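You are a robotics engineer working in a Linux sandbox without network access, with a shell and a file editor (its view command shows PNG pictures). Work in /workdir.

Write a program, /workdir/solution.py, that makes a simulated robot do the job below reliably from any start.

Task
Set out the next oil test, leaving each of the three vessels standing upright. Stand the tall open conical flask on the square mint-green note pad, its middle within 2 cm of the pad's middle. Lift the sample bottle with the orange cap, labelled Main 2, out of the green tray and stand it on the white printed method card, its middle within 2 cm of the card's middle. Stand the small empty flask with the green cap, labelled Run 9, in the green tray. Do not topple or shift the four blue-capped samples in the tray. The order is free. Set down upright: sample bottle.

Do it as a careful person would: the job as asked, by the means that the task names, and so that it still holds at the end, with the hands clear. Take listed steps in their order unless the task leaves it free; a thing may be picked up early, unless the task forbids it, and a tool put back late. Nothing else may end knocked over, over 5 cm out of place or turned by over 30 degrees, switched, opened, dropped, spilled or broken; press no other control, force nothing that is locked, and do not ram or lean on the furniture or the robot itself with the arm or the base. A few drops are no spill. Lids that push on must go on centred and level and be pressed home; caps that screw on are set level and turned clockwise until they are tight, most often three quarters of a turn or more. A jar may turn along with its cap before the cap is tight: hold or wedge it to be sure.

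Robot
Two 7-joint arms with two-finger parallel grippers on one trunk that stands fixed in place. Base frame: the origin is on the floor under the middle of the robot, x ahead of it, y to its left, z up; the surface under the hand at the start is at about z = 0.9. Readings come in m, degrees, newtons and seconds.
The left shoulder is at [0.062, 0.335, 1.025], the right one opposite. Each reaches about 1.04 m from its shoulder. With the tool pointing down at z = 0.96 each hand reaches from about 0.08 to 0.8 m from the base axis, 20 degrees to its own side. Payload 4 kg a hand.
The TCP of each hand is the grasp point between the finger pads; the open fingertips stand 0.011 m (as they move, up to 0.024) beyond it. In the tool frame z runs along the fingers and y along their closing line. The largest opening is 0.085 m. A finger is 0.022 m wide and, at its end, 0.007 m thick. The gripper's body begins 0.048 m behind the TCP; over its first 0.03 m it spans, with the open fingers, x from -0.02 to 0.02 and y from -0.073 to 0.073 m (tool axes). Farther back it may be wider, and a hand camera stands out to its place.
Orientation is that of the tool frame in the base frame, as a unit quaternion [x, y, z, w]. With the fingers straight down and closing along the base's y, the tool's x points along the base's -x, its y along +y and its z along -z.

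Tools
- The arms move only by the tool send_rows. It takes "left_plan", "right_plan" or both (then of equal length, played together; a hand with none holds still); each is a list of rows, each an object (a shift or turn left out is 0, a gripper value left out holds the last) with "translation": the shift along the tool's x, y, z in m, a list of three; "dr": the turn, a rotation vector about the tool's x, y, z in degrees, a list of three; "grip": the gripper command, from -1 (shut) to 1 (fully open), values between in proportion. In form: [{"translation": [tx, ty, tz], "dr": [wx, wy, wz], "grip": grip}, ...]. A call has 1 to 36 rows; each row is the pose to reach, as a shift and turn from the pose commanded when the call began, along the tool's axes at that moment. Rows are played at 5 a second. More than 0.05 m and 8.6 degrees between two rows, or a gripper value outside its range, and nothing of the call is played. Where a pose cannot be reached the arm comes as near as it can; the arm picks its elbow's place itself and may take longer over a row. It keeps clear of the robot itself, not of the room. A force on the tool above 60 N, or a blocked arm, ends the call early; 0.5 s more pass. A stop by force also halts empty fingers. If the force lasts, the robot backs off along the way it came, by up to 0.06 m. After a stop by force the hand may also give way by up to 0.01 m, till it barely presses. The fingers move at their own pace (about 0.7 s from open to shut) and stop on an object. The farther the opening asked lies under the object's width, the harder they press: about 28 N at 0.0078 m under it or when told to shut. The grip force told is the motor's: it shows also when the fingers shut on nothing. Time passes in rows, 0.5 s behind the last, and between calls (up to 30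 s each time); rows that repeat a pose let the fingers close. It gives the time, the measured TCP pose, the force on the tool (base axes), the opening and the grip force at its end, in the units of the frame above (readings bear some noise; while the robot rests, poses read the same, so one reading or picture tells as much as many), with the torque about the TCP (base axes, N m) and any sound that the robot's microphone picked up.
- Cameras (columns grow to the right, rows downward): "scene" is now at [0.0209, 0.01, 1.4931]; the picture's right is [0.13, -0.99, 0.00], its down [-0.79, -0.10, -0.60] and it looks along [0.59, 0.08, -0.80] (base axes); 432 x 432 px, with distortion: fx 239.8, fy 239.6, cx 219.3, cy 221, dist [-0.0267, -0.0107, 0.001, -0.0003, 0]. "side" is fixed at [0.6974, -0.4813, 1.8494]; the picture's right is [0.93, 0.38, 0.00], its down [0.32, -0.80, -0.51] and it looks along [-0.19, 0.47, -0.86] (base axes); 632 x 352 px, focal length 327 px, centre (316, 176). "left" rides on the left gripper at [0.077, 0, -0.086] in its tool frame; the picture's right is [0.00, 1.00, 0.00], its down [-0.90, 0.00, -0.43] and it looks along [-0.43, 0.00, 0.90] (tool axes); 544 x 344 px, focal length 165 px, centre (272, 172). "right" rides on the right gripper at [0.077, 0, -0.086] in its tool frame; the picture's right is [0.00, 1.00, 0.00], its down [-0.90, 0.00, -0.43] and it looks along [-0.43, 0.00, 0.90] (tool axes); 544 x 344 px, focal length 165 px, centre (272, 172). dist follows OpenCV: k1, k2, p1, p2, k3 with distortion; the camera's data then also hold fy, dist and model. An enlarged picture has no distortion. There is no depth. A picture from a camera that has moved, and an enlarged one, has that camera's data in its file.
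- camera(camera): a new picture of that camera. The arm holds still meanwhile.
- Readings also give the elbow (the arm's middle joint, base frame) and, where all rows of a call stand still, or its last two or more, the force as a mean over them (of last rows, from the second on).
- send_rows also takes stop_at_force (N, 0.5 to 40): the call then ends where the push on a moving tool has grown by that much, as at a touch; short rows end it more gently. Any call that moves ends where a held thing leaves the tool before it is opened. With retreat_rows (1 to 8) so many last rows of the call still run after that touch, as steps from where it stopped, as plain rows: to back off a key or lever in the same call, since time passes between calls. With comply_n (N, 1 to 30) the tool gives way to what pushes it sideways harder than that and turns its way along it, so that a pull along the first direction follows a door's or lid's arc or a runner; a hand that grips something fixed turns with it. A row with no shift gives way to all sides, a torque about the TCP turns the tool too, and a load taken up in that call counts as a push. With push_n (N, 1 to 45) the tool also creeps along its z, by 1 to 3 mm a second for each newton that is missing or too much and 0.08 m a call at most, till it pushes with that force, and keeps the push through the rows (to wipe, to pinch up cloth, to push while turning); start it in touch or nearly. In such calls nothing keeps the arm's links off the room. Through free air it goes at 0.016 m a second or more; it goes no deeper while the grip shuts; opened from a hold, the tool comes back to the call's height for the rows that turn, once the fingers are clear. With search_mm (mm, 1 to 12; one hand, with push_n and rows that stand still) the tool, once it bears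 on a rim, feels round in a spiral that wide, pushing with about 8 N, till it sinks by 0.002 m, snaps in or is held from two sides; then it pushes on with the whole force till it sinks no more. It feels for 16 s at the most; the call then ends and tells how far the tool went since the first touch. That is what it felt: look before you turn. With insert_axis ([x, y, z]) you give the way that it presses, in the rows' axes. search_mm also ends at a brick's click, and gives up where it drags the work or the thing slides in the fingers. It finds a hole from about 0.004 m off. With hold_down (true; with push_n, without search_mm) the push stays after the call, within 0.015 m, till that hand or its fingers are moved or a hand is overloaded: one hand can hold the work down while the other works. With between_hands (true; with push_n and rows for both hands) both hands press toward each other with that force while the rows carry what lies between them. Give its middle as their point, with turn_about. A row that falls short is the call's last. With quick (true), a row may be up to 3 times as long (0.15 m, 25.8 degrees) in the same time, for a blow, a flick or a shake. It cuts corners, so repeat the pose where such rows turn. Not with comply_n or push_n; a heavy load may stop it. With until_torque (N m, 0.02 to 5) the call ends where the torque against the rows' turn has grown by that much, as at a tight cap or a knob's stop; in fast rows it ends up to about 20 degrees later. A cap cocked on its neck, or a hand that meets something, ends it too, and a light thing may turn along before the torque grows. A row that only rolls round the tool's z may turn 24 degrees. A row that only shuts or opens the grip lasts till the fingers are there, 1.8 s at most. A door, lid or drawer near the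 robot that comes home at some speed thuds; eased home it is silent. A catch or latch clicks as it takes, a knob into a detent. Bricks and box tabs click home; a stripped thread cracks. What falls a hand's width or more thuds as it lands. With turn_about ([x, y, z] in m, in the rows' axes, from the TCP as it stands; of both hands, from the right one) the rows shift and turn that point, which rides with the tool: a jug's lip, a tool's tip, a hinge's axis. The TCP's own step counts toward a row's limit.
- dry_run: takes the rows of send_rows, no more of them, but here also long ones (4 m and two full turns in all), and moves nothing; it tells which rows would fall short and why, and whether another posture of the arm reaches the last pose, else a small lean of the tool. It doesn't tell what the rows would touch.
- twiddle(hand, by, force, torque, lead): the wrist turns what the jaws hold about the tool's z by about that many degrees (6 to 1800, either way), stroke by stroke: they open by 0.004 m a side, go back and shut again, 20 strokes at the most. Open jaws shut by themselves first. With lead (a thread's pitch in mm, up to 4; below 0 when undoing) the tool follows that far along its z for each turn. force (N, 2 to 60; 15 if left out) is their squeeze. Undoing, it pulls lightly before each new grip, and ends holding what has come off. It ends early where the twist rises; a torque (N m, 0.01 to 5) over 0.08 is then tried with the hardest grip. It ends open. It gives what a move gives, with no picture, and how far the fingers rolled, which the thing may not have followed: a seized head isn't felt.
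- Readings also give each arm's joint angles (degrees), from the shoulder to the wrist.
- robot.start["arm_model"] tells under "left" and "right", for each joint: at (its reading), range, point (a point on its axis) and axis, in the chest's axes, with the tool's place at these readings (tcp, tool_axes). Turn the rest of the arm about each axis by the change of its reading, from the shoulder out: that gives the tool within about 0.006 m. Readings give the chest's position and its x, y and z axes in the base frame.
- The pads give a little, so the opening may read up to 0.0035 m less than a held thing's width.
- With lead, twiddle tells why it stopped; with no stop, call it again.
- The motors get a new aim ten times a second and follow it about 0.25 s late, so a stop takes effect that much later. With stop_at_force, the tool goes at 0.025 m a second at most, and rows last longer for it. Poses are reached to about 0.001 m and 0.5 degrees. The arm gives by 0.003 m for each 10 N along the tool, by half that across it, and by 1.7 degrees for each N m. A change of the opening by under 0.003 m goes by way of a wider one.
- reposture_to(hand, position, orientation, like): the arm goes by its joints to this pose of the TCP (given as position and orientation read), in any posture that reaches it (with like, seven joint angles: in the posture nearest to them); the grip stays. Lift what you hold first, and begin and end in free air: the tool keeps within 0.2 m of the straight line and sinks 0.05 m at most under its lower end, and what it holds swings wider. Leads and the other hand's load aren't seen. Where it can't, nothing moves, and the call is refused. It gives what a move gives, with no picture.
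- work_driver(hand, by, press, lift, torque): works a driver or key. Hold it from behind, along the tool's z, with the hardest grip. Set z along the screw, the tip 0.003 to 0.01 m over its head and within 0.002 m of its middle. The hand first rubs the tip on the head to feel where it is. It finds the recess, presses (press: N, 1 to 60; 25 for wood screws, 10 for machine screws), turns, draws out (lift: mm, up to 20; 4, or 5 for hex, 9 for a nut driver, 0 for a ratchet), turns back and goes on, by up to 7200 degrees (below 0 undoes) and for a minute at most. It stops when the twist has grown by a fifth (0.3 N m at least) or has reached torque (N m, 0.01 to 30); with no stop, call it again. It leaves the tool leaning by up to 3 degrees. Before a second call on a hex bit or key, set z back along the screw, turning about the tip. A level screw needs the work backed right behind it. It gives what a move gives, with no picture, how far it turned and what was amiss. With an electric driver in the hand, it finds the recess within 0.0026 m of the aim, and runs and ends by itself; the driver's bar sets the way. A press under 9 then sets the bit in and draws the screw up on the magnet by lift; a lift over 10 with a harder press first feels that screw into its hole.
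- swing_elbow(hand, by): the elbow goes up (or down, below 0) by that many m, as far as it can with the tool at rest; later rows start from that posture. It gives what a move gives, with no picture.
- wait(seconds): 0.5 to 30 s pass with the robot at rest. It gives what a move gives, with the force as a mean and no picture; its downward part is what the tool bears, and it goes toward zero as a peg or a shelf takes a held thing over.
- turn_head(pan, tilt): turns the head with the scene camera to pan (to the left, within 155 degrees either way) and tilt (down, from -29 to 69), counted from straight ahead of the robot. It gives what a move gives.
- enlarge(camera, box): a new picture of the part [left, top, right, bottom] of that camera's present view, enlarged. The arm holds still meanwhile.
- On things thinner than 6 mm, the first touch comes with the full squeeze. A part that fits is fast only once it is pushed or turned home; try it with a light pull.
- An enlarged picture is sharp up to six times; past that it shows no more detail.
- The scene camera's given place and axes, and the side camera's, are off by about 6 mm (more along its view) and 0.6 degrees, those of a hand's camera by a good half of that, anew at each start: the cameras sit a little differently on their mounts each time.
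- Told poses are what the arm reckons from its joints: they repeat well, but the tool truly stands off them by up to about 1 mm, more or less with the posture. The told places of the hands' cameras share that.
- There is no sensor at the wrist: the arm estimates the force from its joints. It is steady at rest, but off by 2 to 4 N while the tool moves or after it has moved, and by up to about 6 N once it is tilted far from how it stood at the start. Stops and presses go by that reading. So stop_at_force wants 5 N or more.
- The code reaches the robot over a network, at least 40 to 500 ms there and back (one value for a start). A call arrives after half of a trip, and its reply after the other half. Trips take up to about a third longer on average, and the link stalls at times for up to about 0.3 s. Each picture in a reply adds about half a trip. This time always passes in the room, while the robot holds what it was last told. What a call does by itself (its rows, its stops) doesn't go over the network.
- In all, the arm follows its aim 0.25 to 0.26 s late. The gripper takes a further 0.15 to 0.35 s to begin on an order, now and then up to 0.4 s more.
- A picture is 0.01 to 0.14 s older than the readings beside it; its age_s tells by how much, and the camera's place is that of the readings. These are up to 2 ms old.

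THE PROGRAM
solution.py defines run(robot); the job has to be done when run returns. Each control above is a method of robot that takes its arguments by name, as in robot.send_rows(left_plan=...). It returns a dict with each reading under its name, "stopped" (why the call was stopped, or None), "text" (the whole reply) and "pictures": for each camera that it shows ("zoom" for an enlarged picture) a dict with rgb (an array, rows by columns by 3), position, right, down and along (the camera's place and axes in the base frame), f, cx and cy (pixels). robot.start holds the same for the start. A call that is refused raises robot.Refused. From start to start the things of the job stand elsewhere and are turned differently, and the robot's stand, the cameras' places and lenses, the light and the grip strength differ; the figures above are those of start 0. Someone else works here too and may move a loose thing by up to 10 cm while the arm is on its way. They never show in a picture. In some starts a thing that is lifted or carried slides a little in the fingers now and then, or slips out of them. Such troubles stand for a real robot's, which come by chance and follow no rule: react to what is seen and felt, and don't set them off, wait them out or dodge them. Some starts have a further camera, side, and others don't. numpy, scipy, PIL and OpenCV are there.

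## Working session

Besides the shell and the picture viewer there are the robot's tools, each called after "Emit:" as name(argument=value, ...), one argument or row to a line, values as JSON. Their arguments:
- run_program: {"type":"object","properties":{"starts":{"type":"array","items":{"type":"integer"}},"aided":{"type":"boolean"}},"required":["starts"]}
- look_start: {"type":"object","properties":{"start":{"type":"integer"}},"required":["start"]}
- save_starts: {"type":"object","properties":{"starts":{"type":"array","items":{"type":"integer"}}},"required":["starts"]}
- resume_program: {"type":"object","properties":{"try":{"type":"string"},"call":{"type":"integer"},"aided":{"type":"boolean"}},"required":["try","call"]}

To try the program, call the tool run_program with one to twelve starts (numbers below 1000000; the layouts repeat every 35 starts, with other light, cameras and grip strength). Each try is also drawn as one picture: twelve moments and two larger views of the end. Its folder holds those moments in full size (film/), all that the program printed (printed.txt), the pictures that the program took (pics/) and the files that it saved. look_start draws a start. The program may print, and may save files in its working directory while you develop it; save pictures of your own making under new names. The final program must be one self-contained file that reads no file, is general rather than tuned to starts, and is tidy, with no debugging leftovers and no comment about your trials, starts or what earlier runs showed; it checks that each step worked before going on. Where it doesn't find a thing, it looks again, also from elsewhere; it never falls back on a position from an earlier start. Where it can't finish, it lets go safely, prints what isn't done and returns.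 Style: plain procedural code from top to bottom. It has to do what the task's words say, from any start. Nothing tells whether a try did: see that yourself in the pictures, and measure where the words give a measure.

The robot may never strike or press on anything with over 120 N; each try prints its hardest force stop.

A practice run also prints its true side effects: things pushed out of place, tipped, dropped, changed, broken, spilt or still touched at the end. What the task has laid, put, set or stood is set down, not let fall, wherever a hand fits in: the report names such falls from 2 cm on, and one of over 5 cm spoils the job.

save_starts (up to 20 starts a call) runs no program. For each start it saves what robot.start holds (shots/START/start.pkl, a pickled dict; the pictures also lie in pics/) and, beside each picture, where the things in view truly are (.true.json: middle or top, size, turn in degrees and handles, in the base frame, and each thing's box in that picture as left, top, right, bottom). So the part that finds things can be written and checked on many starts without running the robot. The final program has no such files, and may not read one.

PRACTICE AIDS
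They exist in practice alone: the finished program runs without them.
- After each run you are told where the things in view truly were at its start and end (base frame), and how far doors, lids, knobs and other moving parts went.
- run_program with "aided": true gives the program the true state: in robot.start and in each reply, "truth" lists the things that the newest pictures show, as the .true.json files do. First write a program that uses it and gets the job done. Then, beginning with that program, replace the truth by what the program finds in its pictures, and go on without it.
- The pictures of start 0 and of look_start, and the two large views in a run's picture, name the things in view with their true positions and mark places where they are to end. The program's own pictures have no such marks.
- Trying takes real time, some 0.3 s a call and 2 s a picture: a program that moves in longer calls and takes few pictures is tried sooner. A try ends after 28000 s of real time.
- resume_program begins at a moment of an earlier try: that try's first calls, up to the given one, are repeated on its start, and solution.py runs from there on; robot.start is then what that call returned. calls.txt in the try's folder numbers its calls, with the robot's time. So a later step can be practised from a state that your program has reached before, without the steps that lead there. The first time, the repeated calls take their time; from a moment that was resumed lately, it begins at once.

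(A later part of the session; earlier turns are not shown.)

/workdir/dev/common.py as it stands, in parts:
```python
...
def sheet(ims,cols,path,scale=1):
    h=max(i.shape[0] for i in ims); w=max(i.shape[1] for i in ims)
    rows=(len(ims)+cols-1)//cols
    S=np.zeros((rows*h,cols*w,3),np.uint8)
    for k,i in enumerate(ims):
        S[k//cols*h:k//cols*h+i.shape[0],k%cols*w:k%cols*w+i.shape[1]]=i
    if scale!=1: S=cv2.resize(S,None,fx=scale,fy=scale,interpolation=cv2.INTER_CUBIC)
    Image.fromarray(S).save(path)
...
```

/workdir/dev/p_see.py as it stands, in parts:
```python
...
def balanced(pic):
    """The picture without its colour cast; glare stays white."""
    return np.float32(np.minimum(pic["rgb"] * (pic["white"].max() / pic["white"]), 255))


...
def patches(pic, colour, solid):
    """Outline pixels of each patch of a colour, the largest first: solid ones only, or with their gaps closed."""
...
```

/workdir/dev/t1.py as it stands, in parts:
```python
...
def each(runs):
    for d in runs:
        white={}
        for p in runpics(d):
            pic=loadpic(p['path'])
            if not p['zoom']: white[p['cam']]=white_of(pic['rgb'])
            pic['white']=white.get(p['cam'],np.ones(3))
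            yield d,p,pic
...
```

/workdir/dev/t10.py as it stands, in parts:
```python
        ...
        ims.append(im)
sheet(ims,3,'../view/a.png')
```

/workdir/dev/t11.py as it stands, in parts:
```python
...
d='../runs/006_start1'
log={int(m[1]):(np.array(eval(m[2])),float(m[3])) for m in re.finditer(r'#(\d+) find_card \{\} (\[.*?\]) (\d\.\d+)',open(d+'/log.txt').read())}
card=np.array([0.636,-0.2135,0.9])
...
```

Emit:
run_program(
  starts=[0,1,5,7],
  aided=true,
)

```text
start 0: the program ran to its end; ended at 463 s after 580 calls; force stops 0; side effects: none; picture: runs/007_start0/film.png
truly, at the start (base frame, m): conical flask middle [0.43, 0.322, 0.972], turned -53.0 degrees; mint note pad middle [0.426, 0.161, 0.904], turned 19.0 degrees; sample bottle middle [0.812, -0.246, 0.942], turned -135.0 degrees; method card middle [0.636, -0.214, 0.9], turned -93.0 degrees; sample flask middle [0.33, -0.2, 0.945], turned -90.0 degrees; green tray top [0.805, -0.169, 0.903], turned -90.0 degrees; sample flask middle [0.778, -0.095, 0.949], turned -132.0 degrees; sample flask middle [0.843, -0.187, 0.949], turned -128.0 degrees; sample bottle middle [0.76, -0.164, 0.942], turned -128.0 degrees; sample bottle middle [0.742, -0.215, 0.942], turned -140.0 degrees; screw cap middle [0.33, -0.2, 0.985], turned -90.0 degrees; mantle heat switch middle [0.538, 0.176, 0.964], turned to -0.0 degrees (shut 0.0, open 24.0); stirrer dial middle [0.531, 0.231, 0.965], turned to 0.0 degrees (shut 0.0, open 270.0); steel elbow middle [0.676, 0.22, 1.216], turned -90.0 degrees; big flange clamp middle [0.663, 0.262, 1.243], turned to -0.0 degrees (shut 0.0, open 60.0); boiling flask middle [0.676, 0.187, 1.081], turned -90.0 degrees
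truly, at the end (base frame, m): conical flask middle [0.427, 0.162, 0.98], turned -77.0 degrees; mint note pad middle [0.426, 0.161, 0.904], turned 19.0 degrees; sample bottle middle [0.64, -0.228, 0.939], turned -131.0 degrees; method card middle [0.64, -0.228, 0.9], turned -93.0 degrees; sample flask middle [0.856, -0.115, 0.949], turned -151.0 degrees; green tray top [0.805, -0.169, 0.903], turned -90.0 degrees; sample flask middle [0.778, -0.095, 0.949], turned -132.0 degrees; sample flask middle [0.843, -0.187, 0.949], turned -128.0 degrees; sample bottle middle [0.76, -0.164, 0.942], turned -128.0 degrees; sample bottle middle [0.742, -0.215, 0.942], turned -140.0 degrees; joint clamp lock screw middle [0.622, 0.387, 1.134], turned to 0.0 degrees (shut 0.0, open 180.0); stirrer dial middle [0.531, 0.231, 0.965], turned to 0.0 degrees (shut 0.0, open 270.0); cork ring middle [0.55, -0.45, 0.915], turned -90.0 degrees; black joint clamp middle [0.63, 0.41, 1.133], turned to 0.0 degrees (shut 0.0, open 100.0); mantle heat switch middle [0.538, 0.176, 0.964], turned to -0.0 degrees (shut 0.0, open 24.0); big flange clamp middle [0.663, 0.262, 1.243], turned to -0.0 degrees (shut 0.0, open 60.0)
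truly, parts that move: mantle heat switch turns from 0 (shut) to 24 (open) degrees: -0 at the start, -0 to -0 on the way, -0 at the end; stirrer dial turns from 0 (shut) to 270 (open) degrees: 0 at the start, 0 to 0 on the way, 0 at the end; big flange clamp turns from 0 (shut) to 60 (open) degrees: -0 at the start, -0 to -0 on the way, -0 at the end; joint clamp lock screw turns from 0 (shut) to 180 (open) degrees: 0 at the start, 0 to 0 on the way, 0 at the end; black joint clamp turns from 0 (shut) to 100 (open) degrees: 0 at the start, 0 to 0 on the way, 0 at the end

start 1: the program ran to its end; ended at 663 s after 606 calls; force stops 0; side effects: none; picture: runs/007_start1/film.png
truly, at the start (base frame, m): conical flask middle [0.288, 0.232, 0.972], turned -27.0 degrees; mint note pad middle [0.286, -0.01, 0.904], turned -5.0 degrees; sample bottle middle [0.812, -0.246, 0.942], turned -135.0 degrees; method card middle [0.636, -0.213, 0.9], turned -93.0 degrees; sample flask middle [0.33, -0.2, 0.945], turned -90.0 degrees; green tray top [0.805, -0.169, 0.903], turned -90.0 degrees; sample flask middle [0.778, -0.095, 0.949], turned -132.0 degrees; sample flask middle [0.843, -0.187, 0.949], turned -128.0 degrees; sample bottle middle [0.76, -0.164, 0.942], turned -128.0 degrees; sample bottle middle [0.742, -0.215, 0.942], turned -140.0 degrees; boiling flask middle [0.676, 0.188, 1.081], turned -90.0 degrees; mantle heat switch middle [0.538, 0.177, 0.964], turned to -0.0 degrees (shut 0.0, open 24.0); steel elbow middle [0.676, 0.22, 1.216], turned -90.0 degrees; stirrer dial middle [0.531, 0.232, 0.965], turned to 0.0 degrees (shut 0.0, open 270.0); screw cap middle [0.33, -0.2, 0.985], turned -90.0 degrees; heating mantle middle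 [0.684, 0.205, 0.999], turned -90.0 degrees
truly, at the end (base frame, m): conical flask middle [0.289, -0.01, 0.98], turned -63.0 degrees; mint note pad middle [0.286, -0.01, 0.904], turned -5.0 degrees; sample bottle middle [0.635, -0.211, 0.939], turned -131.0 degrees; method card middle [0.637, -0.212, 0.9], turned -92.0 degrees; sample flask middle [0.857, -0.113, 0.949], turned -151.0 degrees; green tray top [0.806, -0.169, 0.903], turned -90.0 degrees; sample flask middle [0.779, -0.095, 0.949], turned -132.0 degrees; sample flask middle [0.843, -0.187, 0.949], turned -128.0 degrees; sample bottle middle [0.76, -0.164, 0.942], turned -128.0 degrees; sample bottle middle [0.742, -0.215, 0.942], turned -140.0 degrees; joint clamp lock screw middle [0.622, 0.388, 1.134], turned to 0.0 degrees (shut 0.0, open 180.0); stirrer dial middle [0.531, 0.232, 0.965], turned to 0.0 degrees (shut 0.0, open 270.0); cork ring middle [0.55, -0.45, 0.915], turned -90.0 degrees; black joint clamp middle [0.63, 0.41, 1.133], turned to 0.0 degrees (shut 0.0, open 100.0); mantle heat switch middle [0.538, 0.177, 0.964], turned to -0.0 degrees (shut 0.0, open 24.0); big flange clamp middle [0.663, 0.262, 1.243], turned to -0.0 degrees (shut 0.0, open 60.0)
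truly, parts that move: mantle heat switch turns from 0 (shut) to 24 (open) degrees: -0 at the start, -0 to -0 on the way, -0 at the end; stirrer dial turns from 0 (shut) to 270 (open) degrees: 0 at the start, 0 to 0 on the way, 0 at the end; big flange clamp turns from 0 (shut) to 60 (open) degrees: -0 at the start, -0 to -0 on the way, -0 at the end; black joint clamp turns from 0 (shut) to 100 (open) degrees: 0 at the start, 0 to 0 on the way, 0 at the end; joint clamp lock screw turns from 0 (shut) to 180 (open) degrees: 0 at the start, 0 to 0 on the way, 0 at the end

start 5: the program ran to its end; ended at 499 s after 562 calls; force stops 0; side effects: none; picture: runs/007_start5/film.png
truly, at the start (base frame, m): conical flask middle [0.406, 0.057, 0.972], turned 165.0 degrees; mint note pad middle [0.433, -0.084, 0.904], turned 85.0 degrees; sample bottle middle [0.912, -0.246, 0.942], turned -135.0 degrees; method card middle [0.736, -0.213, 0.9], turned -93.0 degrees; sample flask middle [0.43, -0.2, 0.945], turned -90.0 degrees; green tray top [0.905, -0.169, 0.903], turned -90.0 degrees; sample flask middle [0.878, -0.095, 0.949], turned -132.0 degrees; sample flask middle [0.943, -0.187, 0.949], turned -128.0 degrees; sample bottle middle [0.86, -0.164, 0.942], turned -128.0 degrees; sample bottle middle [0.842, -0.215, 0.942], turned -140.0 degrees; screw cap middle [0.43, -0.2, 0.985], turned -90.0 degrees; mantle heat switch middle [0.638, 0.177, 0.964], turned to -0.0 degrees (shut 0.0, open 24.0); stirrer dial middle [0.631, 0.232, 0.965], turned to 0.0 degrees (shut 0.0, open 270.0); blue shop towel middle [0.62, -0.093, 0.9], its own corners [[0.548, 0.04, 0.902], [0.556, -0.23, 0.9], [0.691, -0.226, 0.9], [0.683, 0.044, 0.9]],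 100% lying open; steel hose barb middle [0.645, -0.099, 0.914], turned -90.0 degrees; centring ring middle [0.673, -0.116, 0.905], turned -90.0 degrees
truly, at the end (base frame, m): conical flask middle [0.434, -0.084, 0.98], turned 155.0 degrees; mint note pad middle [0.433, -0.084, 0.904], turned 85.0 degrees; sample bottle middle [0.749, -0.251, 0.939], turned -122.0 degrees; method card middle [0.748, -0.253, 0.9], turned -94.0 degrees; sample flask middle [0.959, -0.112, 0.949], turned -146.0 degrees; green tray top [0.905, -0.169, 0.903], turned -90.0 degrees; sample flask middle [0.879, -0.095, 0.949], turned -132.0 degrees; sample flask middle [0.943, -0.187, 0.949], turned -128.0 degrees; sample bottle middle [0.86, -0.164, 0.942], turned -128.0 degrees; sample bottle middle [0.842, -0.215, 0.942], turned -140.0 degrees; cork ring middle [0.65, -0.45, 0.915], turned -90.0 degrees; stirrer dial middle [0.631, 0.232, 0.965], turned to 0.0 degrees (shut 0.0, open 270.0); mantle heat switch middle [0.638, 0.177, 0.964], turned to -0.0 degrees (shut 0.0, open 24.0); joint clamp lock screw middle [0.722, 0.388, 1.134], turned to 0.0 degrees (shut 0.0, open 180.0); black joint clamp middle [0.73, 0.41, 1.133], turned to 0.0 degrees (shut 0.0, open 100.0); lab beaker middle [0.73, -0.67, 0.947], turned -60.0 degrees
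truly, parts that move: mantle heat switch turns from 0 (shut) to 24 (open) degrees: -0 at the start, -0 to -0 on the way, -0 at the end; stirrer dial turns from 0 (shut) to 270 (open) degrees: 0 at the start, 0 to 0 on the way, 0 at the end; joint clamp lock screw turns from 0 (shut) to 180 (open) degrees: 0 at the start, 0 to 0 on the way, 0 at the end; black joint clamp turns from 0 (shut) to 100 (open) degrees: 0 at the start, 0 to 0 on the way, 0 at the end; big flange clamp turns from 0 (shut) to 60 (open) degrees: -0 at the start, -0 to -0 on the way, -0 at the end

start 7: the program ran to its end; ended at 494 s after 674 calls; force stops 0; side effects: none; picture: runs/007_start7/film.png
truly, at the start (base frame, m): conical flask middle [0.359, 0.088, 0.972], turned -119.0 degrees; mint note pad middle [0.297, -0.152, 0.904], turned -176.0 degrees; sample bottle middle [0.812, -0.346, 0.942], turned -135.0 degrees; method card middle [0.636, -0.314, 0.9], turned -93.0 degrees; sample flask middle [0.33, -0.3, 0.945], turned -90.0 degrees; green tray top [0.805, -0.269, 0.903], turned -90.0 degrees; sample flask middle [0.778, -0.195, 0.949], turned -132.0 degrees; sample flask middle [0.843, -0.287, 0.949], turned -128.0 degrees; sample bottle middle [0.76, -0.264, 0.942], turned -128.0 degrees; sample bottle middle [0.742, -0.315, 0.942], turned -140.0 degrees; screw cap middle [0.33, -0.3, 0.985], turned -90.0 degrees; mantle heat switch middle [0.538, 0.076, 0.964], turned to -0.0 degrees (shut 0.0, open 24.0); stirrer dial middle [0.531, 0.131, 0.965], turned to 0.0 degrees (shut 0.0, open 270.0); cork ring middle [0.55, -0.55, 0.915], turned -90.0 degrees; boiling flask middle [0.676, 0.087, 1.081], turned -90.0 degrees; steel elbow middle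 [0.676, 0.12, 1.216], turned -90.0 degrees
truly, at the end (base frame, m): conical flask middle [0.297, -0.152, 0.98], turned -143.0 degrees; mint note pad middle [0.297, -0.152, 0.904], turned -176.0 degrees; sample bottle middle [0.64, -0.315, 0.939], turned -131.0 degrees; method card middle [0.638, -0.316, 0.9], turned -92.0 degrees; sample flask middle [0.862, -0.216, 0.949], turned -139.0 degrees; green tray top [0.805, -0.269, 0.903], turned -90.0 degrees; sample flask middle [0.778, -0.195, 0.949], turned -132.0 degrees; sample flask middle [0.843, -0.287, 0.949], turned -128.0 degrees; sample bottle middle [0.76, -0.264, 0.942], turned -128.0 degrees; sample bottle middle [0.742, -0.315, 0.942], turned -140.0 degrees; black joint clamp middle [0.63, 0.31, 1.133], turned to 0.0 degrees (shut 0.0, open 100.0); cork ring middle [0.55, -0.55, 0.915], turned -90.0 degrees; stirrer dial middle [0.531, 0.131, 0.965], turned to 0.0 degrees (shut 0.0, open 270.0); big flange clamp middle [0.663, 0.162, 1.243], turned to -0.0 degrees (shut 0.0, open 60.0); receiving flask middle [0.667, 0.307, 1.059], turned -90.0 degrees; screw cap middle [0.64, -0.315, 0.971], turned -131.0 degrees
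truly, parts that move: mantle heat switch turns from 0 (shut) to 24 (open) degrees: -0 at the start, -0 to -0 on the way, -0 at the end; stirrer dial turns from 0 (shut) to 270 (open) degrees: 0 at the start, 0 to 0 on the way, 0 at the end; big flange clamp turns from 0 (shut) to 60 (open) degrees: -0 at the start, -0 to -0 on the way, -0 at the end; joint clamp lock screw turns from 0 (shut) to 180 (open) degrees: 0 at the start, 0 to 0 on the way, 0 at the end; black joint clamp turns from 0 (shut) to 100 (open) degrees: 0 at the start, 0 to 0 on the way, 0 at the end
```

```bash
cd /workdir/runs/007_start0; cut -c1-170 log.txt | grep -v '  rims' | head -150; wc -l log.txt
```

```text
#1   follow left t 1.0 2 [0.362, 0.104, 1.19] err [-0.1, 0.2, 0.1] 0.0  [25, 10, -15, 69, 3, 101, 141] w 0.0851
#3   follow right t 7.7 2 [0.318, -0.202, 1.19] err [0.3, 0.1, -0.2] 0.1  [78, -6, 46, 84, 4, 100, 148] w 0.0851
#9 look  scene tray [0.787, -0.149, 0.031] 0.020 -> [0.791, -0.147, 0.014] 
#9 look  scene tray (0.550,0.000) 0.500 -> [0.791, -0.147, 0.014] 
#10   follow right t 21.9 1 [0.673, -0.178, 1.16] err [-0.0, -0.9, 1.1] 0.2  [-13, 38, -65, 54, 44, 81, -22] w 0.0851
#14 look  right tray [0.806, -0.172, 0.006] 0.020 -> [0.805, -0.172, 0.005] 
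#14 look  right tray [0.791, -0.147, 0.014] 0.130 -> [0.805, -0.172, 0.005] 
#16 find_samples {} [0.805, -0.172, 0.005] -> (([0.843, -0.188, 0.997],{}),([0.778, -0.097, 0.997],{}),([0.742, -0.215, 0.984],{}),([0.759, -0.165, 0.984],{})) 
#17   follow right t 25.5 1 [0.54, -0.259, 1.16] err [0.7, 0.2, -1.1] 0.2  [-50, 21, -82, 84, 30, 70, -23] w 0.0851
#19 find_card {} [0.66, -0.24, 0.9] 0.130 -> ([0.638, -0.216, 0.9],0.689) 
#21 find_card {} [0.638, -0.216, 0.9] 0.020 -> ([0.638, -0.214, 0.9],0.835) 
#21 look  right card [0.638, -0.216, 0.9] 0.020 -> [0.638, -0.214, 0.9] 
#21 look  right card [0.66, -0.24] 0.130 -> [0.638, -0.214, 0.9] 
#23 look  right sample bottle [0.638, -0.214, 0.9] 0.020 -> None 
#23 inspect_goal  sample bottle 0 -> [0.638, -0.214, 0.981] 
#23 least_lean sample bottle [0.812, -0.247, 0.984] [0.638, -0.214, 0.981] -> 25 
#24   follow right t 30.3 1 [0.779, -0.251, 1.091] err [-0.1, -0.1, 0.3] 0.3  [-10, 50, -57, 40, 48, 79, -17] w 0.0591
#26 look  right sample bottle [0.812, -0.247, 0.984] 0.020 -> [0.812, -0.247, 0.984] 
#27   follow right t 32.0 1 [0.808, -0.248, 1.027] err [0.1, 1.0, 0.8] 0.2  [-10, 55, -56, 42, 52, 73, -19] w 0.0591
#29 look  right sample bottle [0.812, -0.247, 0.984] 0.020 -> [0.813, -0.247, 0.984] 
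#30   follow right t 34.1 1 [0.808, -0.248, 1.027] err [-0.1, -0.7, -1.1] 0.4  [-10, 55, -56, 43, 51, 72, -19] w 0.0591
#32 look  right sample bottle [0.813, -0.247, 0.984] 0.020 -> [0.813, -0.248, 0.984] 
#33   follow right t 37.1 1 [0.808, -0.248, 0.982] err [0.2, 0.3, -0.5] 0.1  [-12, 57, -56, 50, 54, 67, -22] w 0.0591
#35 look  right sample bottle [0.813, -0.248, 0.984] 0.020 -> [0.813, -0.248, 0.984] 
#38 find_sag {} sample bottle [0.812, -0.249, 0.984] -> -0.000 
#39   follow right t 41.7 2 [0.808, -0.247, 1.058] err [-0.1, -0.1, -0.7] 0.2  [-8, 54, -56, 37, 50, 77, -16] w 0.0383
#41 find_sag {} sample bottle [0.812, -0.249, 1.059] -> -0.000 
#42   follow right t 46.0 13 [0.634, -0.213, 1.045] err [0.4, -0.2, 0.2] 0.2  [-26, 36, -66, 84, 46, 60, -33] w 0.0383
#44 find_sag {} sample bottle [0.638, -0.214, 1.046] -> -0.004 
#46 find_card {} [0.638, -0.214, 0.9] 0.100 -> ([0.636, -0.216, 0.9],0.612) 
#48 find_card {} [0.636, -0.216, 0.9] 0.020 -> ([0.636, -0.216, 0.9],0.629) 
#48 look  right card [0.636, -0.216, 0.9] 0.020 -> [0.636, -0.216, 0.9] 
#48 look  right card [0.638, -0.214, 0.981] 0.100 -> [0.636, -0.216, 0.9] 
#49   follow right t 51.9 1 [0.634, -0.213, 0.972] err [-0.2, 0.5, 8.2] 0.1 stopped in row 3 (right hand): the force on the tool changed by as muc [-25, 38, -61, 92, 52, 
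#51   follow right t 55.5 2 [0.604, -0.218, 1.088] err [0.3, -0.2, -0.1] 0.0  [-31, 30, -70, 84, 41, 63, -30] w 0.0601
#52   follow right t 56.9 1 [0.517, -0.241, 1.16] err [0.0, 0.3, -0.4] 0.5  [-54, 18, -86, 87, 28, 69, -22] w 0.0851
#54 find_card {} [0.636, -0.216, 0.9] 0.130 -> ([0.638, -0.214, 0.9],0.665) 
#56 find_card {} [0.638, -0.214, 0.9] 0.020 -> ([0.638, -0.214, 0.9],0.604) 
#56 look  right card [0.638, -0.214, 0.9] 0.020 -> [0.638, -0.214, 0.9] 
#56 look  right card [0.636, -0.216, 0.9] 0.130 -> [0.638, -0.214, 0.9] 
#58 look  right sample bottle [0.638, -0.214, 0.9] 0.020 -> None 
#58 inspect_goal  sample bottle 0 -> [0.638, -0.214, 0.981] 
#58 least_lean sample bottle [0.638, -0.214, 0.981] [0.638, -0.214, 0.981] -> 25 
#59   follow right t 60.6 1 [0.605, -0.22, 1.088] err [-0.4, 1.1, -0.1] 0.5  [-30, 31, -69, 83, 40, 64, -29] w 0.0601
#61 look  right sample bottle [0.638, -0.214, 0.981] 0.020 -> [0.638, -0.212, 0.981] 
#62   follow right t 62.4 1 [0.634, -0.213, 1.024] err [0.4, 0.4, 0.1] 0.5  [-26, 36, -64, 87, 47, 56, -34] w 0.0601
#64 look  right sample bottle [0.638, -0.212, 0.981] 0.020 -> [0.639, -0.212, 0.981] 
#65   follow right t 63.8 1 [0.634, -0.213, 1.024] err [0.3, -0.9, 0.5] 0.3  [-26, 36, -64, 87, 47, 56, -34] w 0.0601
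#67 look  right sample bottle [0.639, -0.212, 0.981] 0.020 -> [0.639, -0.212, 0.981] 
#68   follow right t 66.7 1 [0.634, -0.213, 0.979] err [-0.5, 0.6, -0.4] 0.2  [-24, 38, -60, 92, 50, 50, -38] w 0.0601
#70 look  right sample bottle [0.639, -0.212, 0.981] 0.020 -> [0.639, -0.213, 0.981] 
#73 find_sag {} sample bottle [0.638, -0.214, 0.981] -> -0.003 
#74   follow right t 71.4 2 [0.633, -0.213, 1.044] err [0.1, -0.4, -0.0] 0.0  [-26, 35, -64, 84, 45, 59, -32] w 0.0383
#76 find_sag {} sample bottle [0.638, -0.214, 1.046] -> -0.004 
#77   follow right t 73.0 2 [0.633, -0.213, 1.044] err [0.1, -0.5, -0.3] 0.0  [-26, 35, -64, 84, 45, 59, -32] w 0.0383
#79 find_sag {} sample bottle [0.638, -0.215, 1.046] -> -0.004 
#81 find_card {} [0.638, -0.214, 0.9] 0.100 -> ([0.636, -0.216, 0.9],0.621) 
#83 find_card {} [0.636, -0.216, 0.9] 0.020 -> ([0.636, -0.216, 0.9],0.639) 
#83 look  right card [0.636, -0.216, 0.9] 0.020 -> [0.636, -0.216, 0.9] 
#83 look  right card [0.638, -0.214, 0.981] 0.100 -> [0.636, -0.216, 0.9] 
#84   follow right t 78.7 1 [0.633, -0.213, 0.971] err [0.3, 1.2, 7.9] 0.0 stopped in row 3 (right hand): the force on the tool changed by as muc [-24, 38, -60, 91, 50, 5
#86   follow right t 82.3 2 [0.604, -0.218, 1.088] err [0.1, -0.0, 0.2] 0.0  [-30, 30, -68, 84, 40, 63, -29] w 0.0601
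#87   follow right t 83.8 1 [0.517, -0.241, 1.16] err [-0.3, 0.3, -0.6] 0.1  [-54, 17, -85, 87, 26, 68, -20] w 0.0851
#89 find_card {} [0.636, -0.216, 0.9] 0.130 -> ([0.638, -0.216, 0.9],0.629) 
#91 find_card {} [0.638, -0.216, 0.9] 0.020 -> ([0.638, -0.216, 0.9],0.617) 
#91 look  right card [0.638, -0.216, 0.9] 0.020 -> [0.638, -0.216, 0.9] 
#91 look  right card [0.636, -0.216, 0.9] 0.130 -> [0.638, -0.216, 0.9] 
#93 look  right sample bottle [0.638, -0.216, 0.9] 0.020 -> None 
#93 inspect_goal  sample bottle 0 -> [0.638, -0.216, 0.981] 
#93 least_lean sample bottle [0.638, -0.213, 0.981] [0.638, -0.216, 0.981] -> 25 
#94   follow right t 87.4 1 [0.605, -0.22, 1.088] err [-0.4, 1.1, -0.6] 0.4  [-30, 30, -68, 83, 39, 63, -29] w 0.0601
#96 look  right sample bottle [0.638, -0.213, 0.981] 0.020 -> [0.638, -0.213, 0.981] 
#97   follow right t 89.5 1 [0.634, -0.214, 1.024] err [0.7, -1.0, 0.7] 0.1  [-26, 36, -63, 86, 46, 56, -33] w 0.0601
#99 look  right sample bottle [0.638, -0.213, 0.981] 0.020 -> [0.639, -0.213, 0.981] 
#100   follow right t 90.8 1 [0.634, -0.214, 1.024] err [-0.2, -0.0, 0.0] 0.1  [-26, 36, -63, 87, 46, 56, -33] w 0.0601
#102 look  right sample bottle [0.639, -0.213, 0.981] 0.020 -> [0.639, -0.213, 0.981] 
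#103   follow right t 93.8 1 [0.634, -0.214, 0.979] err [-0.1, -0.1, -0.2] 0.1  [-24, 37, -59, 92, 49, 49, -37] w 0.0601
#105 look  right sample bottle [0.639, -0.213, 0.981] 0.020 -> [0.639, -0.213, 0.981] 
#108 find_sag {} sample bottle [0.639, -0.215, 0.981] -> -0.004 
#109   follow right t 98.4 2 [0.634, -0.214, 1.044] err [0.0, -0.6, -0.0] 0.2  [-26, 35, -63, 84, 44, 58, -31] w 0.0383
#111 find_sag {} sample bottle [0.639, -0.216, 1.046] -> -0.004 
#112   follow right t 99.9 2 [0.633, -0.215, 1.044] err [0.6, 0.5, -0.2] 0.0  [-26, 35, -63, 84, 44, 58, -31] w 0.0383
#114 find_sag {} sample bottle [0.639, -0.215, 1.046] -> -0.004 
#116 find_card {} [0.638, -0.216, 0.9] 0.100 -> ([0.636, -0.218, 0.9],0.613) 
#118 find_card {} [0.636, -0.218, 0.9] 0.020 -> ([0.638, -0.218, 0.9],0.608) 
#118 look  right card [0.636, -0.218, 0.9] 0.020 -> [0.638, -0.218, 0.9] 
#118 look  right card [0.638, -0.216, 0.981] 0.100 -> [0.638, -0.218, 0.9] 
#119   follow right t 105.7 1 [0.633, -0.215, 0.971] err [0.5, -0.4, 8.1] 0.1 stopped in row 3 (right hand): the force on the tool changed by as muc [-24, 37, -59, 92, 49
#121   follow right t 109.1 2 [0.605, -0.221, 1.088] err [-0.5, -0.1, 0.4] 0.1  [-31, 30, -68, 84, 39, 62, -28] w 0.0601
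#122   follow right t 110.6 1 [0.519, -0.242, 1.16] err [-0.2, 0.7, 0.0] 0.3  [-52, 17, -83, 86, 26, 68, -20] w 0.0851
#124 find_card {} [0.638, -0.218, 0.9] 0.130 -> ([0.638, -0.218, 0.9],0.659) 
#126 find_card {} [0.638, -0.218, 0.9] 0.020 -> ([0.638, -0.218, 0.9],0.628) 
#126 look  right card [0.638, -0.218, 0.9] 0.020 -> [0.638, -0.218, 0.9] 
#126 look  right card [0.638, -0.218, 0.9] 0.130 -> [0.638, -0.218, 0.9] 
#128 look  right sample bottle [0.638, -0.218, 0.9] 0.020 -> None 
#128 inspect_goal  sample bottle 0 -> [0.638, -0.218, 0.981] 
#128 least_lean sample bottle [0.639, -0.216, 0.981] [0.638, -0.218, 0.981] -> 25 
#129   follow right t 114.3 1 [0.605, -0.223, 1.088] err [0.3, 1.0, -0.9] 0.5  [-31, 30, -68, 84, 39, 62, -28] w 0.0601
#131 look  right sample bottle [0.639, -0.216, 0.981] 0.020 -> [0.638, -0.216, 0.981] 
#132   follow right t 116.1 1 [0.634, -0.217, 1.024] err [-0.2, -1.0, 0.5] 0.3  [-25, 35, -61, 86, 44, 55, -32] w 0.0601
#134 look  right sample bottle [0.638, -0.216, 0.981] 0.020 -> [0.64, -0.216, 0.981] 
#135   follow right t 117.5 1 [0.634, -0.217, 1.024] err [-0.0, 0.1, 0.1] 0.5  [-25, 34, -60, 87, 45, 55, -33] w 0.0601
#137 look  right sample bottle [0.64, -0.216, 0.981] 0.020 -> [0.639, -0.216, 0.981] 
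#138   follow right t 120.5 1 [0.634, -0.217, 0.979] err [-0.4, -0.1, -0.9] 0.3  [-24, 37, -58, 92, 49, 49, -37] w 0.0601
#140 look  right sample bottle [0.639, -0.216, 0.981] 0.020 -> [0.639, -0.216, 0.981] 
#143 find_sag {} sample bottle [0.639, -0.218, 0.981] -> -0.005 
#144   follow right t 125.1 2 [0.634, -0.217, 1.044] err [0.4, 0.1, -0.2] 0.0  [-26, 34, -63, 84, 44, 58, -32] w 0.0383
#146 find_sag {} sample bottle [0.639, -0.218, 1.046] -> -0.004 
#147   follow right t 126.7 2 [0.633, -0.217, 1.045] err [0.1, 0.3, 0.3] 0.0  [-26, 34, -63, 84, 43, 58, -32] w 0.0383
#149 find_sag {} sample bottle [0.638, -0.218, 1.047] -> -0.004 
#151 find_card {} [0.638, -0.218, 0.9] 0.100 -> ([0.638, -0.22, 0.9],0.593) 
#153 find_card {} [0.638, -0.22, 0.9] 0.020 -> ([0.638, -0.22, 0.9],0.613) 
#153 look  right card [0.638, -0.22, 0.9] 0.020 -> [0.638, -0.22, 0.9] 
#153 look  right card [0.638, -0.218, 0.981] 0.100 -> [0.638, -0.22, 0.9] 
#154   follow right t 132.6 1 [0.633, -0.217, 0.971] err [0.2, -0.1, 7.9] 0.0 stopped in row 3 (right hand): the force on the tool changed by as muc [-24, 37, -58, 92, 48
#156   follow right t 136.3 2 [0.604, -0.223, 1.088] err [-0.3, -0.5, -0.2] 0.0  [-31, 29, -66, 84, 38, 62, -28] w 0.0601
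#157   follow right t 137.7 1 [0.519, -0.244, 1.16] err [0.8, 0.5, 0.4] 0.4  [-52, 16, -81, 86, 24, 68, -18] w 0.0851
#159 find_card {} [0.638, -0.22, 0.9] 0.130 -> ([0.64, -0.22, 0.9],0.620) 
#161 find_card {} [0.64, -0.22, 0.9] 0.020 -> ([0.64, -0.22, 0.9],0.611) 
#161 look  right card [0.64, -0.22, 0.9] 0.020 -> [0.64, -0.22, 0.9] 
#161 look  right card [0.638, -0.22, 0.9] 0.130 -> [0.64, -0.22, 0.9] 
#163 look  right sample bottle [0.64, -0.22, 0.9] 0.020 -> None 
#163 inspect_goal  sample bottle 0 -> [0.64, -0.22, 0.981] 
#163 least_lean sample bottle [0.638, -0.218, 0.981] [0.64, -0.22, 0.981] -> 25 
#164   follow right t 141.5 1 [0.605, -0.225, 1.088] err [-1.1, 0.7, -0.4] 0.3  [-30, 29, -66, 84, 37, 62, -27] w 0.0601
#166 look  right sample bottle [0.638, -0.218, 0.981] 0.020 -> [0.638, -0.217, 0.981] 
#167   follow right t 143.3 1 [0.634, -0.218, 1.024] err [-0.0, -0.3, -0.2] 0.2  [-25, 35, -60, 87, 44, 55, -32] w 0.0601
#169 look  right sample bottle [0.638, -0.217, 0.981] 0.020 -> [0.64, -0.218, 0.981] 
#170   follow right t 144.7 1 [0.634, -0.218, 1.024] err [-0.1, -0.7, 0.0] 0.2  [-25, 34, -60, 87, 44, 55, -32] w 0.0601
#172 look  right sample bottle [0.64, -0.218, 0.981] 0.020 -> [0.64, -0.218, 0.981] 
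#173   follow right t 147.7 1 [0.634, -0.218, 0.979] err [0.8, 0.0, 0.1] 0.2  [-23, 36, -56, 92, 47, 48, -36] w 0.0601
#175 look  right sample bottle [0.64, -0.218, 0.981] 0.020 -> [0.64, -0.218, 0.981] 
#178 find_sag {} sample bottle [0.639, -0.22, 0.981] -> -0.004 
#179   follow right t 152.1 2 [0.635, -0.218, 1.044] err [-0.8, 0.0, 0.3] 0.0  [-25, 34, -61, 84, 42, 57, -31] w 0.0383
#181 find_sag {} sample bottle [0.638, -0.22, 1.046] -> -0.004 
#182   follow right t 153.6 2 [0.636, -0.218, 1.044] err [0.3, 0.3, -0.5] 0.0  [-25, 34, -61, 84, 42, 58, -30] w 0.0383
#184 find_sag {} sample bottle [0.64, -0.22, 1.046] -> -0.005 
#186 find_card {} [0.64, -0.22, 0.9] 0.100 -> ([0.638, -0.22, 0.9],0.596) 
#188 find_card {} [0.638, -0.22, 0.9] 0.020 -> ([0.638, -0.22, 0.9],0.622) 
#188 look  right card [0.638, -0.22, 0.9] 0.020 -> [0.638, -0.22, 0.9] 
#188 look  right card [0.64, -0.22, 0.981] 0.100 -> [0.638, -0.22, 0.9] 
#189   follow right t 159.5 1 [0.636, -0.218, 0.971] err [0.6, -0.3, 8.3] 0.1 stopped in row 3 (right hand): the force on the tool changed by as muc [-24, 37, -57, 92, 48
#191   follow right t 163.0 2 [0.608, -0.224, 1.088] err [-1.2, 0.6, -0.2] 0.2  [-30, 29, -66, 84, 38, 62, -28] w 0.0601
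#192   follow right t 164.5 1 [0.519, -0.244, 1.16] err [0.6, 0.2, -0.3] 0.5  [-53, 15, -81, 87, 23, 67, -18] w 0.0851
#194 find_card {} [0.638, -0.22, 0.9] 0.130 -> ([0.64, -0.22, 0.9],0.608) 
#196 find_card {} [0.64, -0.22, 0.9] 0.020 -> ([0.64, -0.22, 0.9],0.614) 
#196 look  right card [0.64, -0.22, 0.9] 0.020 -> [0.64, -0.22, 0.9] 
#196 look  right card [0.638, -0.22, 0.9] 0.130 -> [0.64, -0.22, 0.9] 
#198 look  right sample bottle [0.64, -0.22, 0.9] 0.020 -> None 
#198 inspect_goal  sample bottle 0 -> [0.64, -0.22, 0.981] 
449 log.txt
```

View /workdir/runs/007_start0/film.png

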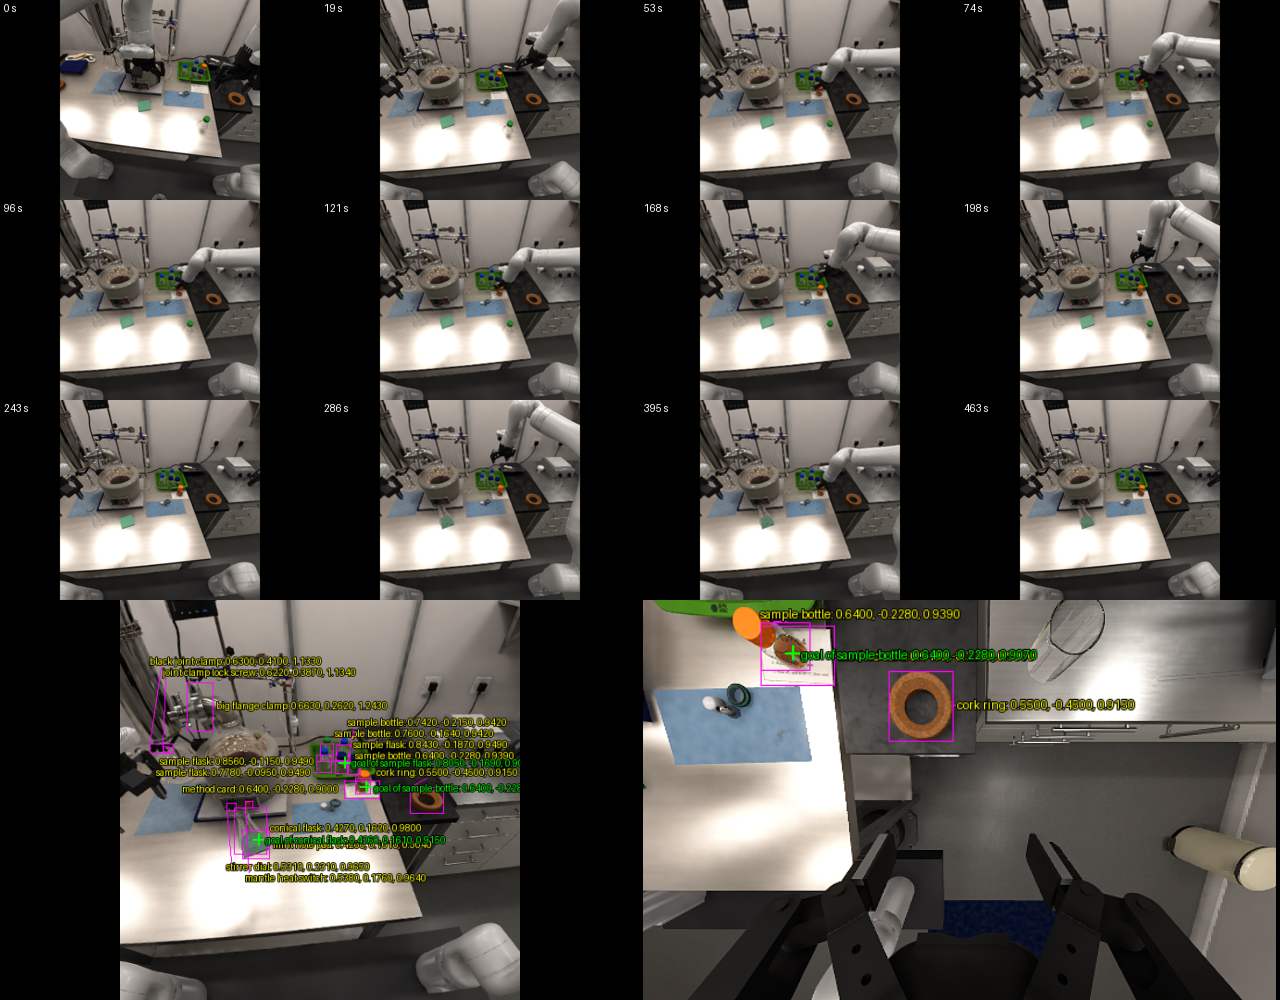

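```bash
cd /workdir/runs/007_start0; ls pics | head -50 | tr '\n' ' '; cat /workdir/dev/common.py /workdir/dev/t1.py; sed -n 55,60p calls.txt
```

```text
000_left.json 000_left.png 000_right.json 000_right.png 000_scene.json 000_scene.png 000_side.json 000_side.png 008_scene.json 008_scene.png 009_zoom.json 009_zoom.png 010_scene.json 010_scene.png 011_zoom.json 011_zoom.png 013_right.json 013_right.png 014_zoom.json 014_zoom.png 015_right.json 015_right.png 016_zoom.json 016_zoom.png 017_right.json 017_right.png 018_zoom.json 018_zoom.png 021_right.json 021_right.png 022_zoom.json 022_zoom.png 023_right.json 023_right.png 024_zoom.json 024_zoom.png 025_right.json 025_right.png 026_zoom.json 026_zoom.png 028_right.json 028_right.png 029_zoom.json 029_zoom.png 032_right.json 032_right.png 033_zoom.json 033_zoom.png 035_right.json 035_right.png import pickle, json, glob, numpy as np, cv2
from PIL import Image
def load(s): return pickle.load(open(f'/workdir/shots/{s}/start.pkl','rb'))
def truth(s):
    out={}
    for f in sorted(glob.glob(f'/workdir/shots/{s}/pics/*.true.json')):
        for t in json.load(open(f))['things']:
            key=(t['name'],tuple(t.get('centre',t.get('top'))))
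            out[key]=t
    return list(out.values())
def sheet(ims,cols,path,scale=1):
    h=max(i.shape[0] for i in ims); w=max(i.shape[1] for i in ims)
    rows=(len(ims)+cols-1)//cols
    S=np.zeros((rows*h,cols*w,3),np.uint8)
    for k,i in enumerate(ims):
        S[k//cols*h:k//cols*h+i.shape[0],k%cols*w:k%cols*w+i.shape[1]]=i
    if scale!=1: S=cv2.resize(S,None,fx=scale,fy=scale,interpolation=cv2.INTER_CUBIC)
    Image.fromarray(S).save(path)
from scipy.spatial.transform import Rotation as Rot
def proj(pic,P):
    d=np.asarray(P,float)-pic['position']; z=d@pic['along']
    x=(d@pic['right'])/z; y=(d@pic['down'])/z
    if 'dist' in pic and pic['dist'] is not None:
        k1,k2,p1,p2,k3=pic['dist']; r2=x*x+y*y; g=1+r2*(k1+r2*(k2+r2*k3))
        x,y=x*g+2*p1*x*y+p2*(r2+2*x*x), y*g+p1*(r2+2*y*y)+2*p2*x*y
    return np.stack([pic['cx']+pic['f']*x,pic['cy']+pic.get('fy',pic['f'])*y],-1)
def plane(pic,o,a,b,ra,rb,res=0.0005,grid=0.01):
    A=np.arange(ra[0],ra[1],res*np.sign(ra[1]-ra[0])); B=np.arange(rb[0],rb[1],res*np.sign(rb[1]-rb[0]))
    P=np.asarray(o)+A[None,:,None]*np.asarray(a)+B[:,None,None]*np.asarray(b)
    uv=(proj(pic,P)-0.5).astype(np.float32)
    im=cv2.remap(pic['rgb'],uv[...,0],uv[...,1],cv2.INTER_CUBIC)
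    if grid:
        ov=im.copy()
        for v in np.arange(np.ceil(min(ra)/grid),max(ra)/grid)*grid:
            i=int(np.argmin(abs(A-v))); cv2.line(ov,(i,0),(i,len(B)),(255,0,0) if abs(v)<1e-6 else (0,255,255),1)
            if round(v/grid)%2==0: cv2.putText(im,f'{v*100:.0f}',(i,10),0,0.35,(255,0,255)); cv2.putText(ov,f'{v*100:.0f}',(i,10),0,0.35,(255,0,255))
        for v in np.arange(np.ceil(min(rb)/grid),max(rb)/grid)*grid:
            i=int(np.argmin(abs(B-v))); cv2.line(ov,(0,i),(len(A),i),(255,0,0) if abs(v)<1e-6 else (0,255,255),1)
            if round(v/grid)%2==0: cv2.putText(im,f'{v*100:.0f}',(0,i),0,0.35,(255,0,255)); cv2.putText(ov,f'{v*100:.0f}',(0,i),0,0.35,(255,0,255))
        im=cv2.addWeighted(im,0.75,ov,0.25,0)
    return im
import os,re
def loadpic(path):
    j={k:(np.array(v) if isinstance(v,list) else v) for k,v in json.load(open(path[:-4]+'.json')).items()}
    j['rgb']=np.array(Image.open(path).convert('RGB')); return j
def runpics(d):
    calls=pickle.load(open(d+'/calls.pkl','rb')); out=[]
    for f in sorted(glob.glob(d+'/pics/*.png')):
        n,c=os.path.basename(f)[:-4].split('_'); n=int(n)
        name,kw,r=calls[n]
        out.append(dict(n=n,cam=kw.get('camera',c),zoom=c=='zoom',path=f,r=r,truth=r.get('truth',[]),read=[x[2] for x in calls[:n+1] if 'left_position' in x[2]][-1]))
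    return out
def runpics(d):
    calls=pickle.load(open(d+'/calls.pkl','rb')); out=[]
    files=[f for f in sorted(glob.glob(d+'/pics/*.png'),key=lambda f:int(os.path.basename(f).split('_')[0])) if not os.path.basename(f).startswith('000_')]
    idx=[i for i,c in enumerate(calls) if c[0] in('camera','enlarge') and 'refused' not in c[2]]
    assert len(files)==len(idx),(len(files),len(idx))
    for f,n in zip(files,idx):
        name,kw,r=calls[n]
        out.append(dict(n=n,cam=kw['camera'],zoom=name=='enlarge',path=f,r=r,truth=r.get('truth',[]),read=[x[2] for x in calls[:n+1] if 'left_position' in x[2]][-1]))
    return out
from common import *
import time,sys
exec(open('p_const.py').read()+open('p_see.py').read())
def tr(p,name): return [t for t in p['truth'] if t['name']==name]
def each(runs):
    for d in runs:
        white={}
        for p in runpics(d):
            pic=loadpic(p['path'])
            if not p['zoom']: white[p['cam']]=white_of(pic['rgb'])
            pic['white']=white.get(p['cam'],np.ones(3))
            yield d,p,pic
def visible(pic,P,m=20):
    u=project(pic,P); return m<u[0]<pic['rgb'].shape[1]-m and m<u[1]<pic['rgb'].shape[0]-m
55 58.0 s camera
56 58.2 s enlarge
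57 58.8 s camera
58 59.0 s enlarge
59 60.6 s send_rows
60 60.8 s camera
```

```bash
cd /workdir/dev; cat > t8.py <<'E'
from t1 import *
ims=[]
for d,n in [('007_start0',58),('007_start0',61),('007_start1',None),('007_start5',None),('007_start7',None)]:
    d='/workdir/runs/'+d
    if n is None:
        L=[l for l in open(d+'/log.txt') if 'look  right sample bottle' in l and 'None' in l]
        n=int(L[1].split()[0][1:])
    for _,p,pic in each([d]):
        if p['n']==n:
            im=pic['rgb'].copy()
            for o in patches(pic,'orange',False): cv2.polylines(im,[o],True,(0,255,0),1)
            print(d,n,im.shape,pic['f'],pic['position'],pic['white'])
            ims.append(cv2.resize(im,(400,400)))
            rgb = cv2.GaussianBlur(balanced(pic) / 255, (0, 0), 0.7)
            hsv=cv2.cvtColor(rgb, cv2.COLOR_RGB2HSV)
            ims.append(cv2.resize(np.uint8(np.repeat(np.clip(hsv[...,:1]*5,0,255),3,-1)),(400,400)))
            ims.append(cv2.resize(np.uint8(np.repeat(hsv[...,1:2]*255,3,-1)),(400,400)))
            break
sheet(ims,3,'../view/a.png',0.8)
E
python t8.py
```

```text
/workdir/runs/007_start0 58 (344, 544, 3) 861.2 [ 0.5498 -0.2342  1.2706] [1.05454545 1.00503778 0.94      ]
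/workdir/runs/007_start0 61 (344, 544, 3) 676.6 [ 0.6373 -0.2135  1.1981] [1.05348837 1.00452489 0.94222466]
/workdir/runs/007_start1 164 (344, 544, 3) 874.4 [ 0.5502 -0.2307  1.2706] [1.14244186 0.99230769 0.86705202]
/workdir/runs/007_start5 50 (344, 544, 3) 861.2 [ 0.6585 -0.2463  1.2713] [1.05241935 0.98488121 0.96312876]
/workdir/runs/007_start7 61 (344, 544, 3) 861.2 [ 0.5471 -0.3158  1.27  ] [1.1426087  0.99638989 0.8619403 ]
```

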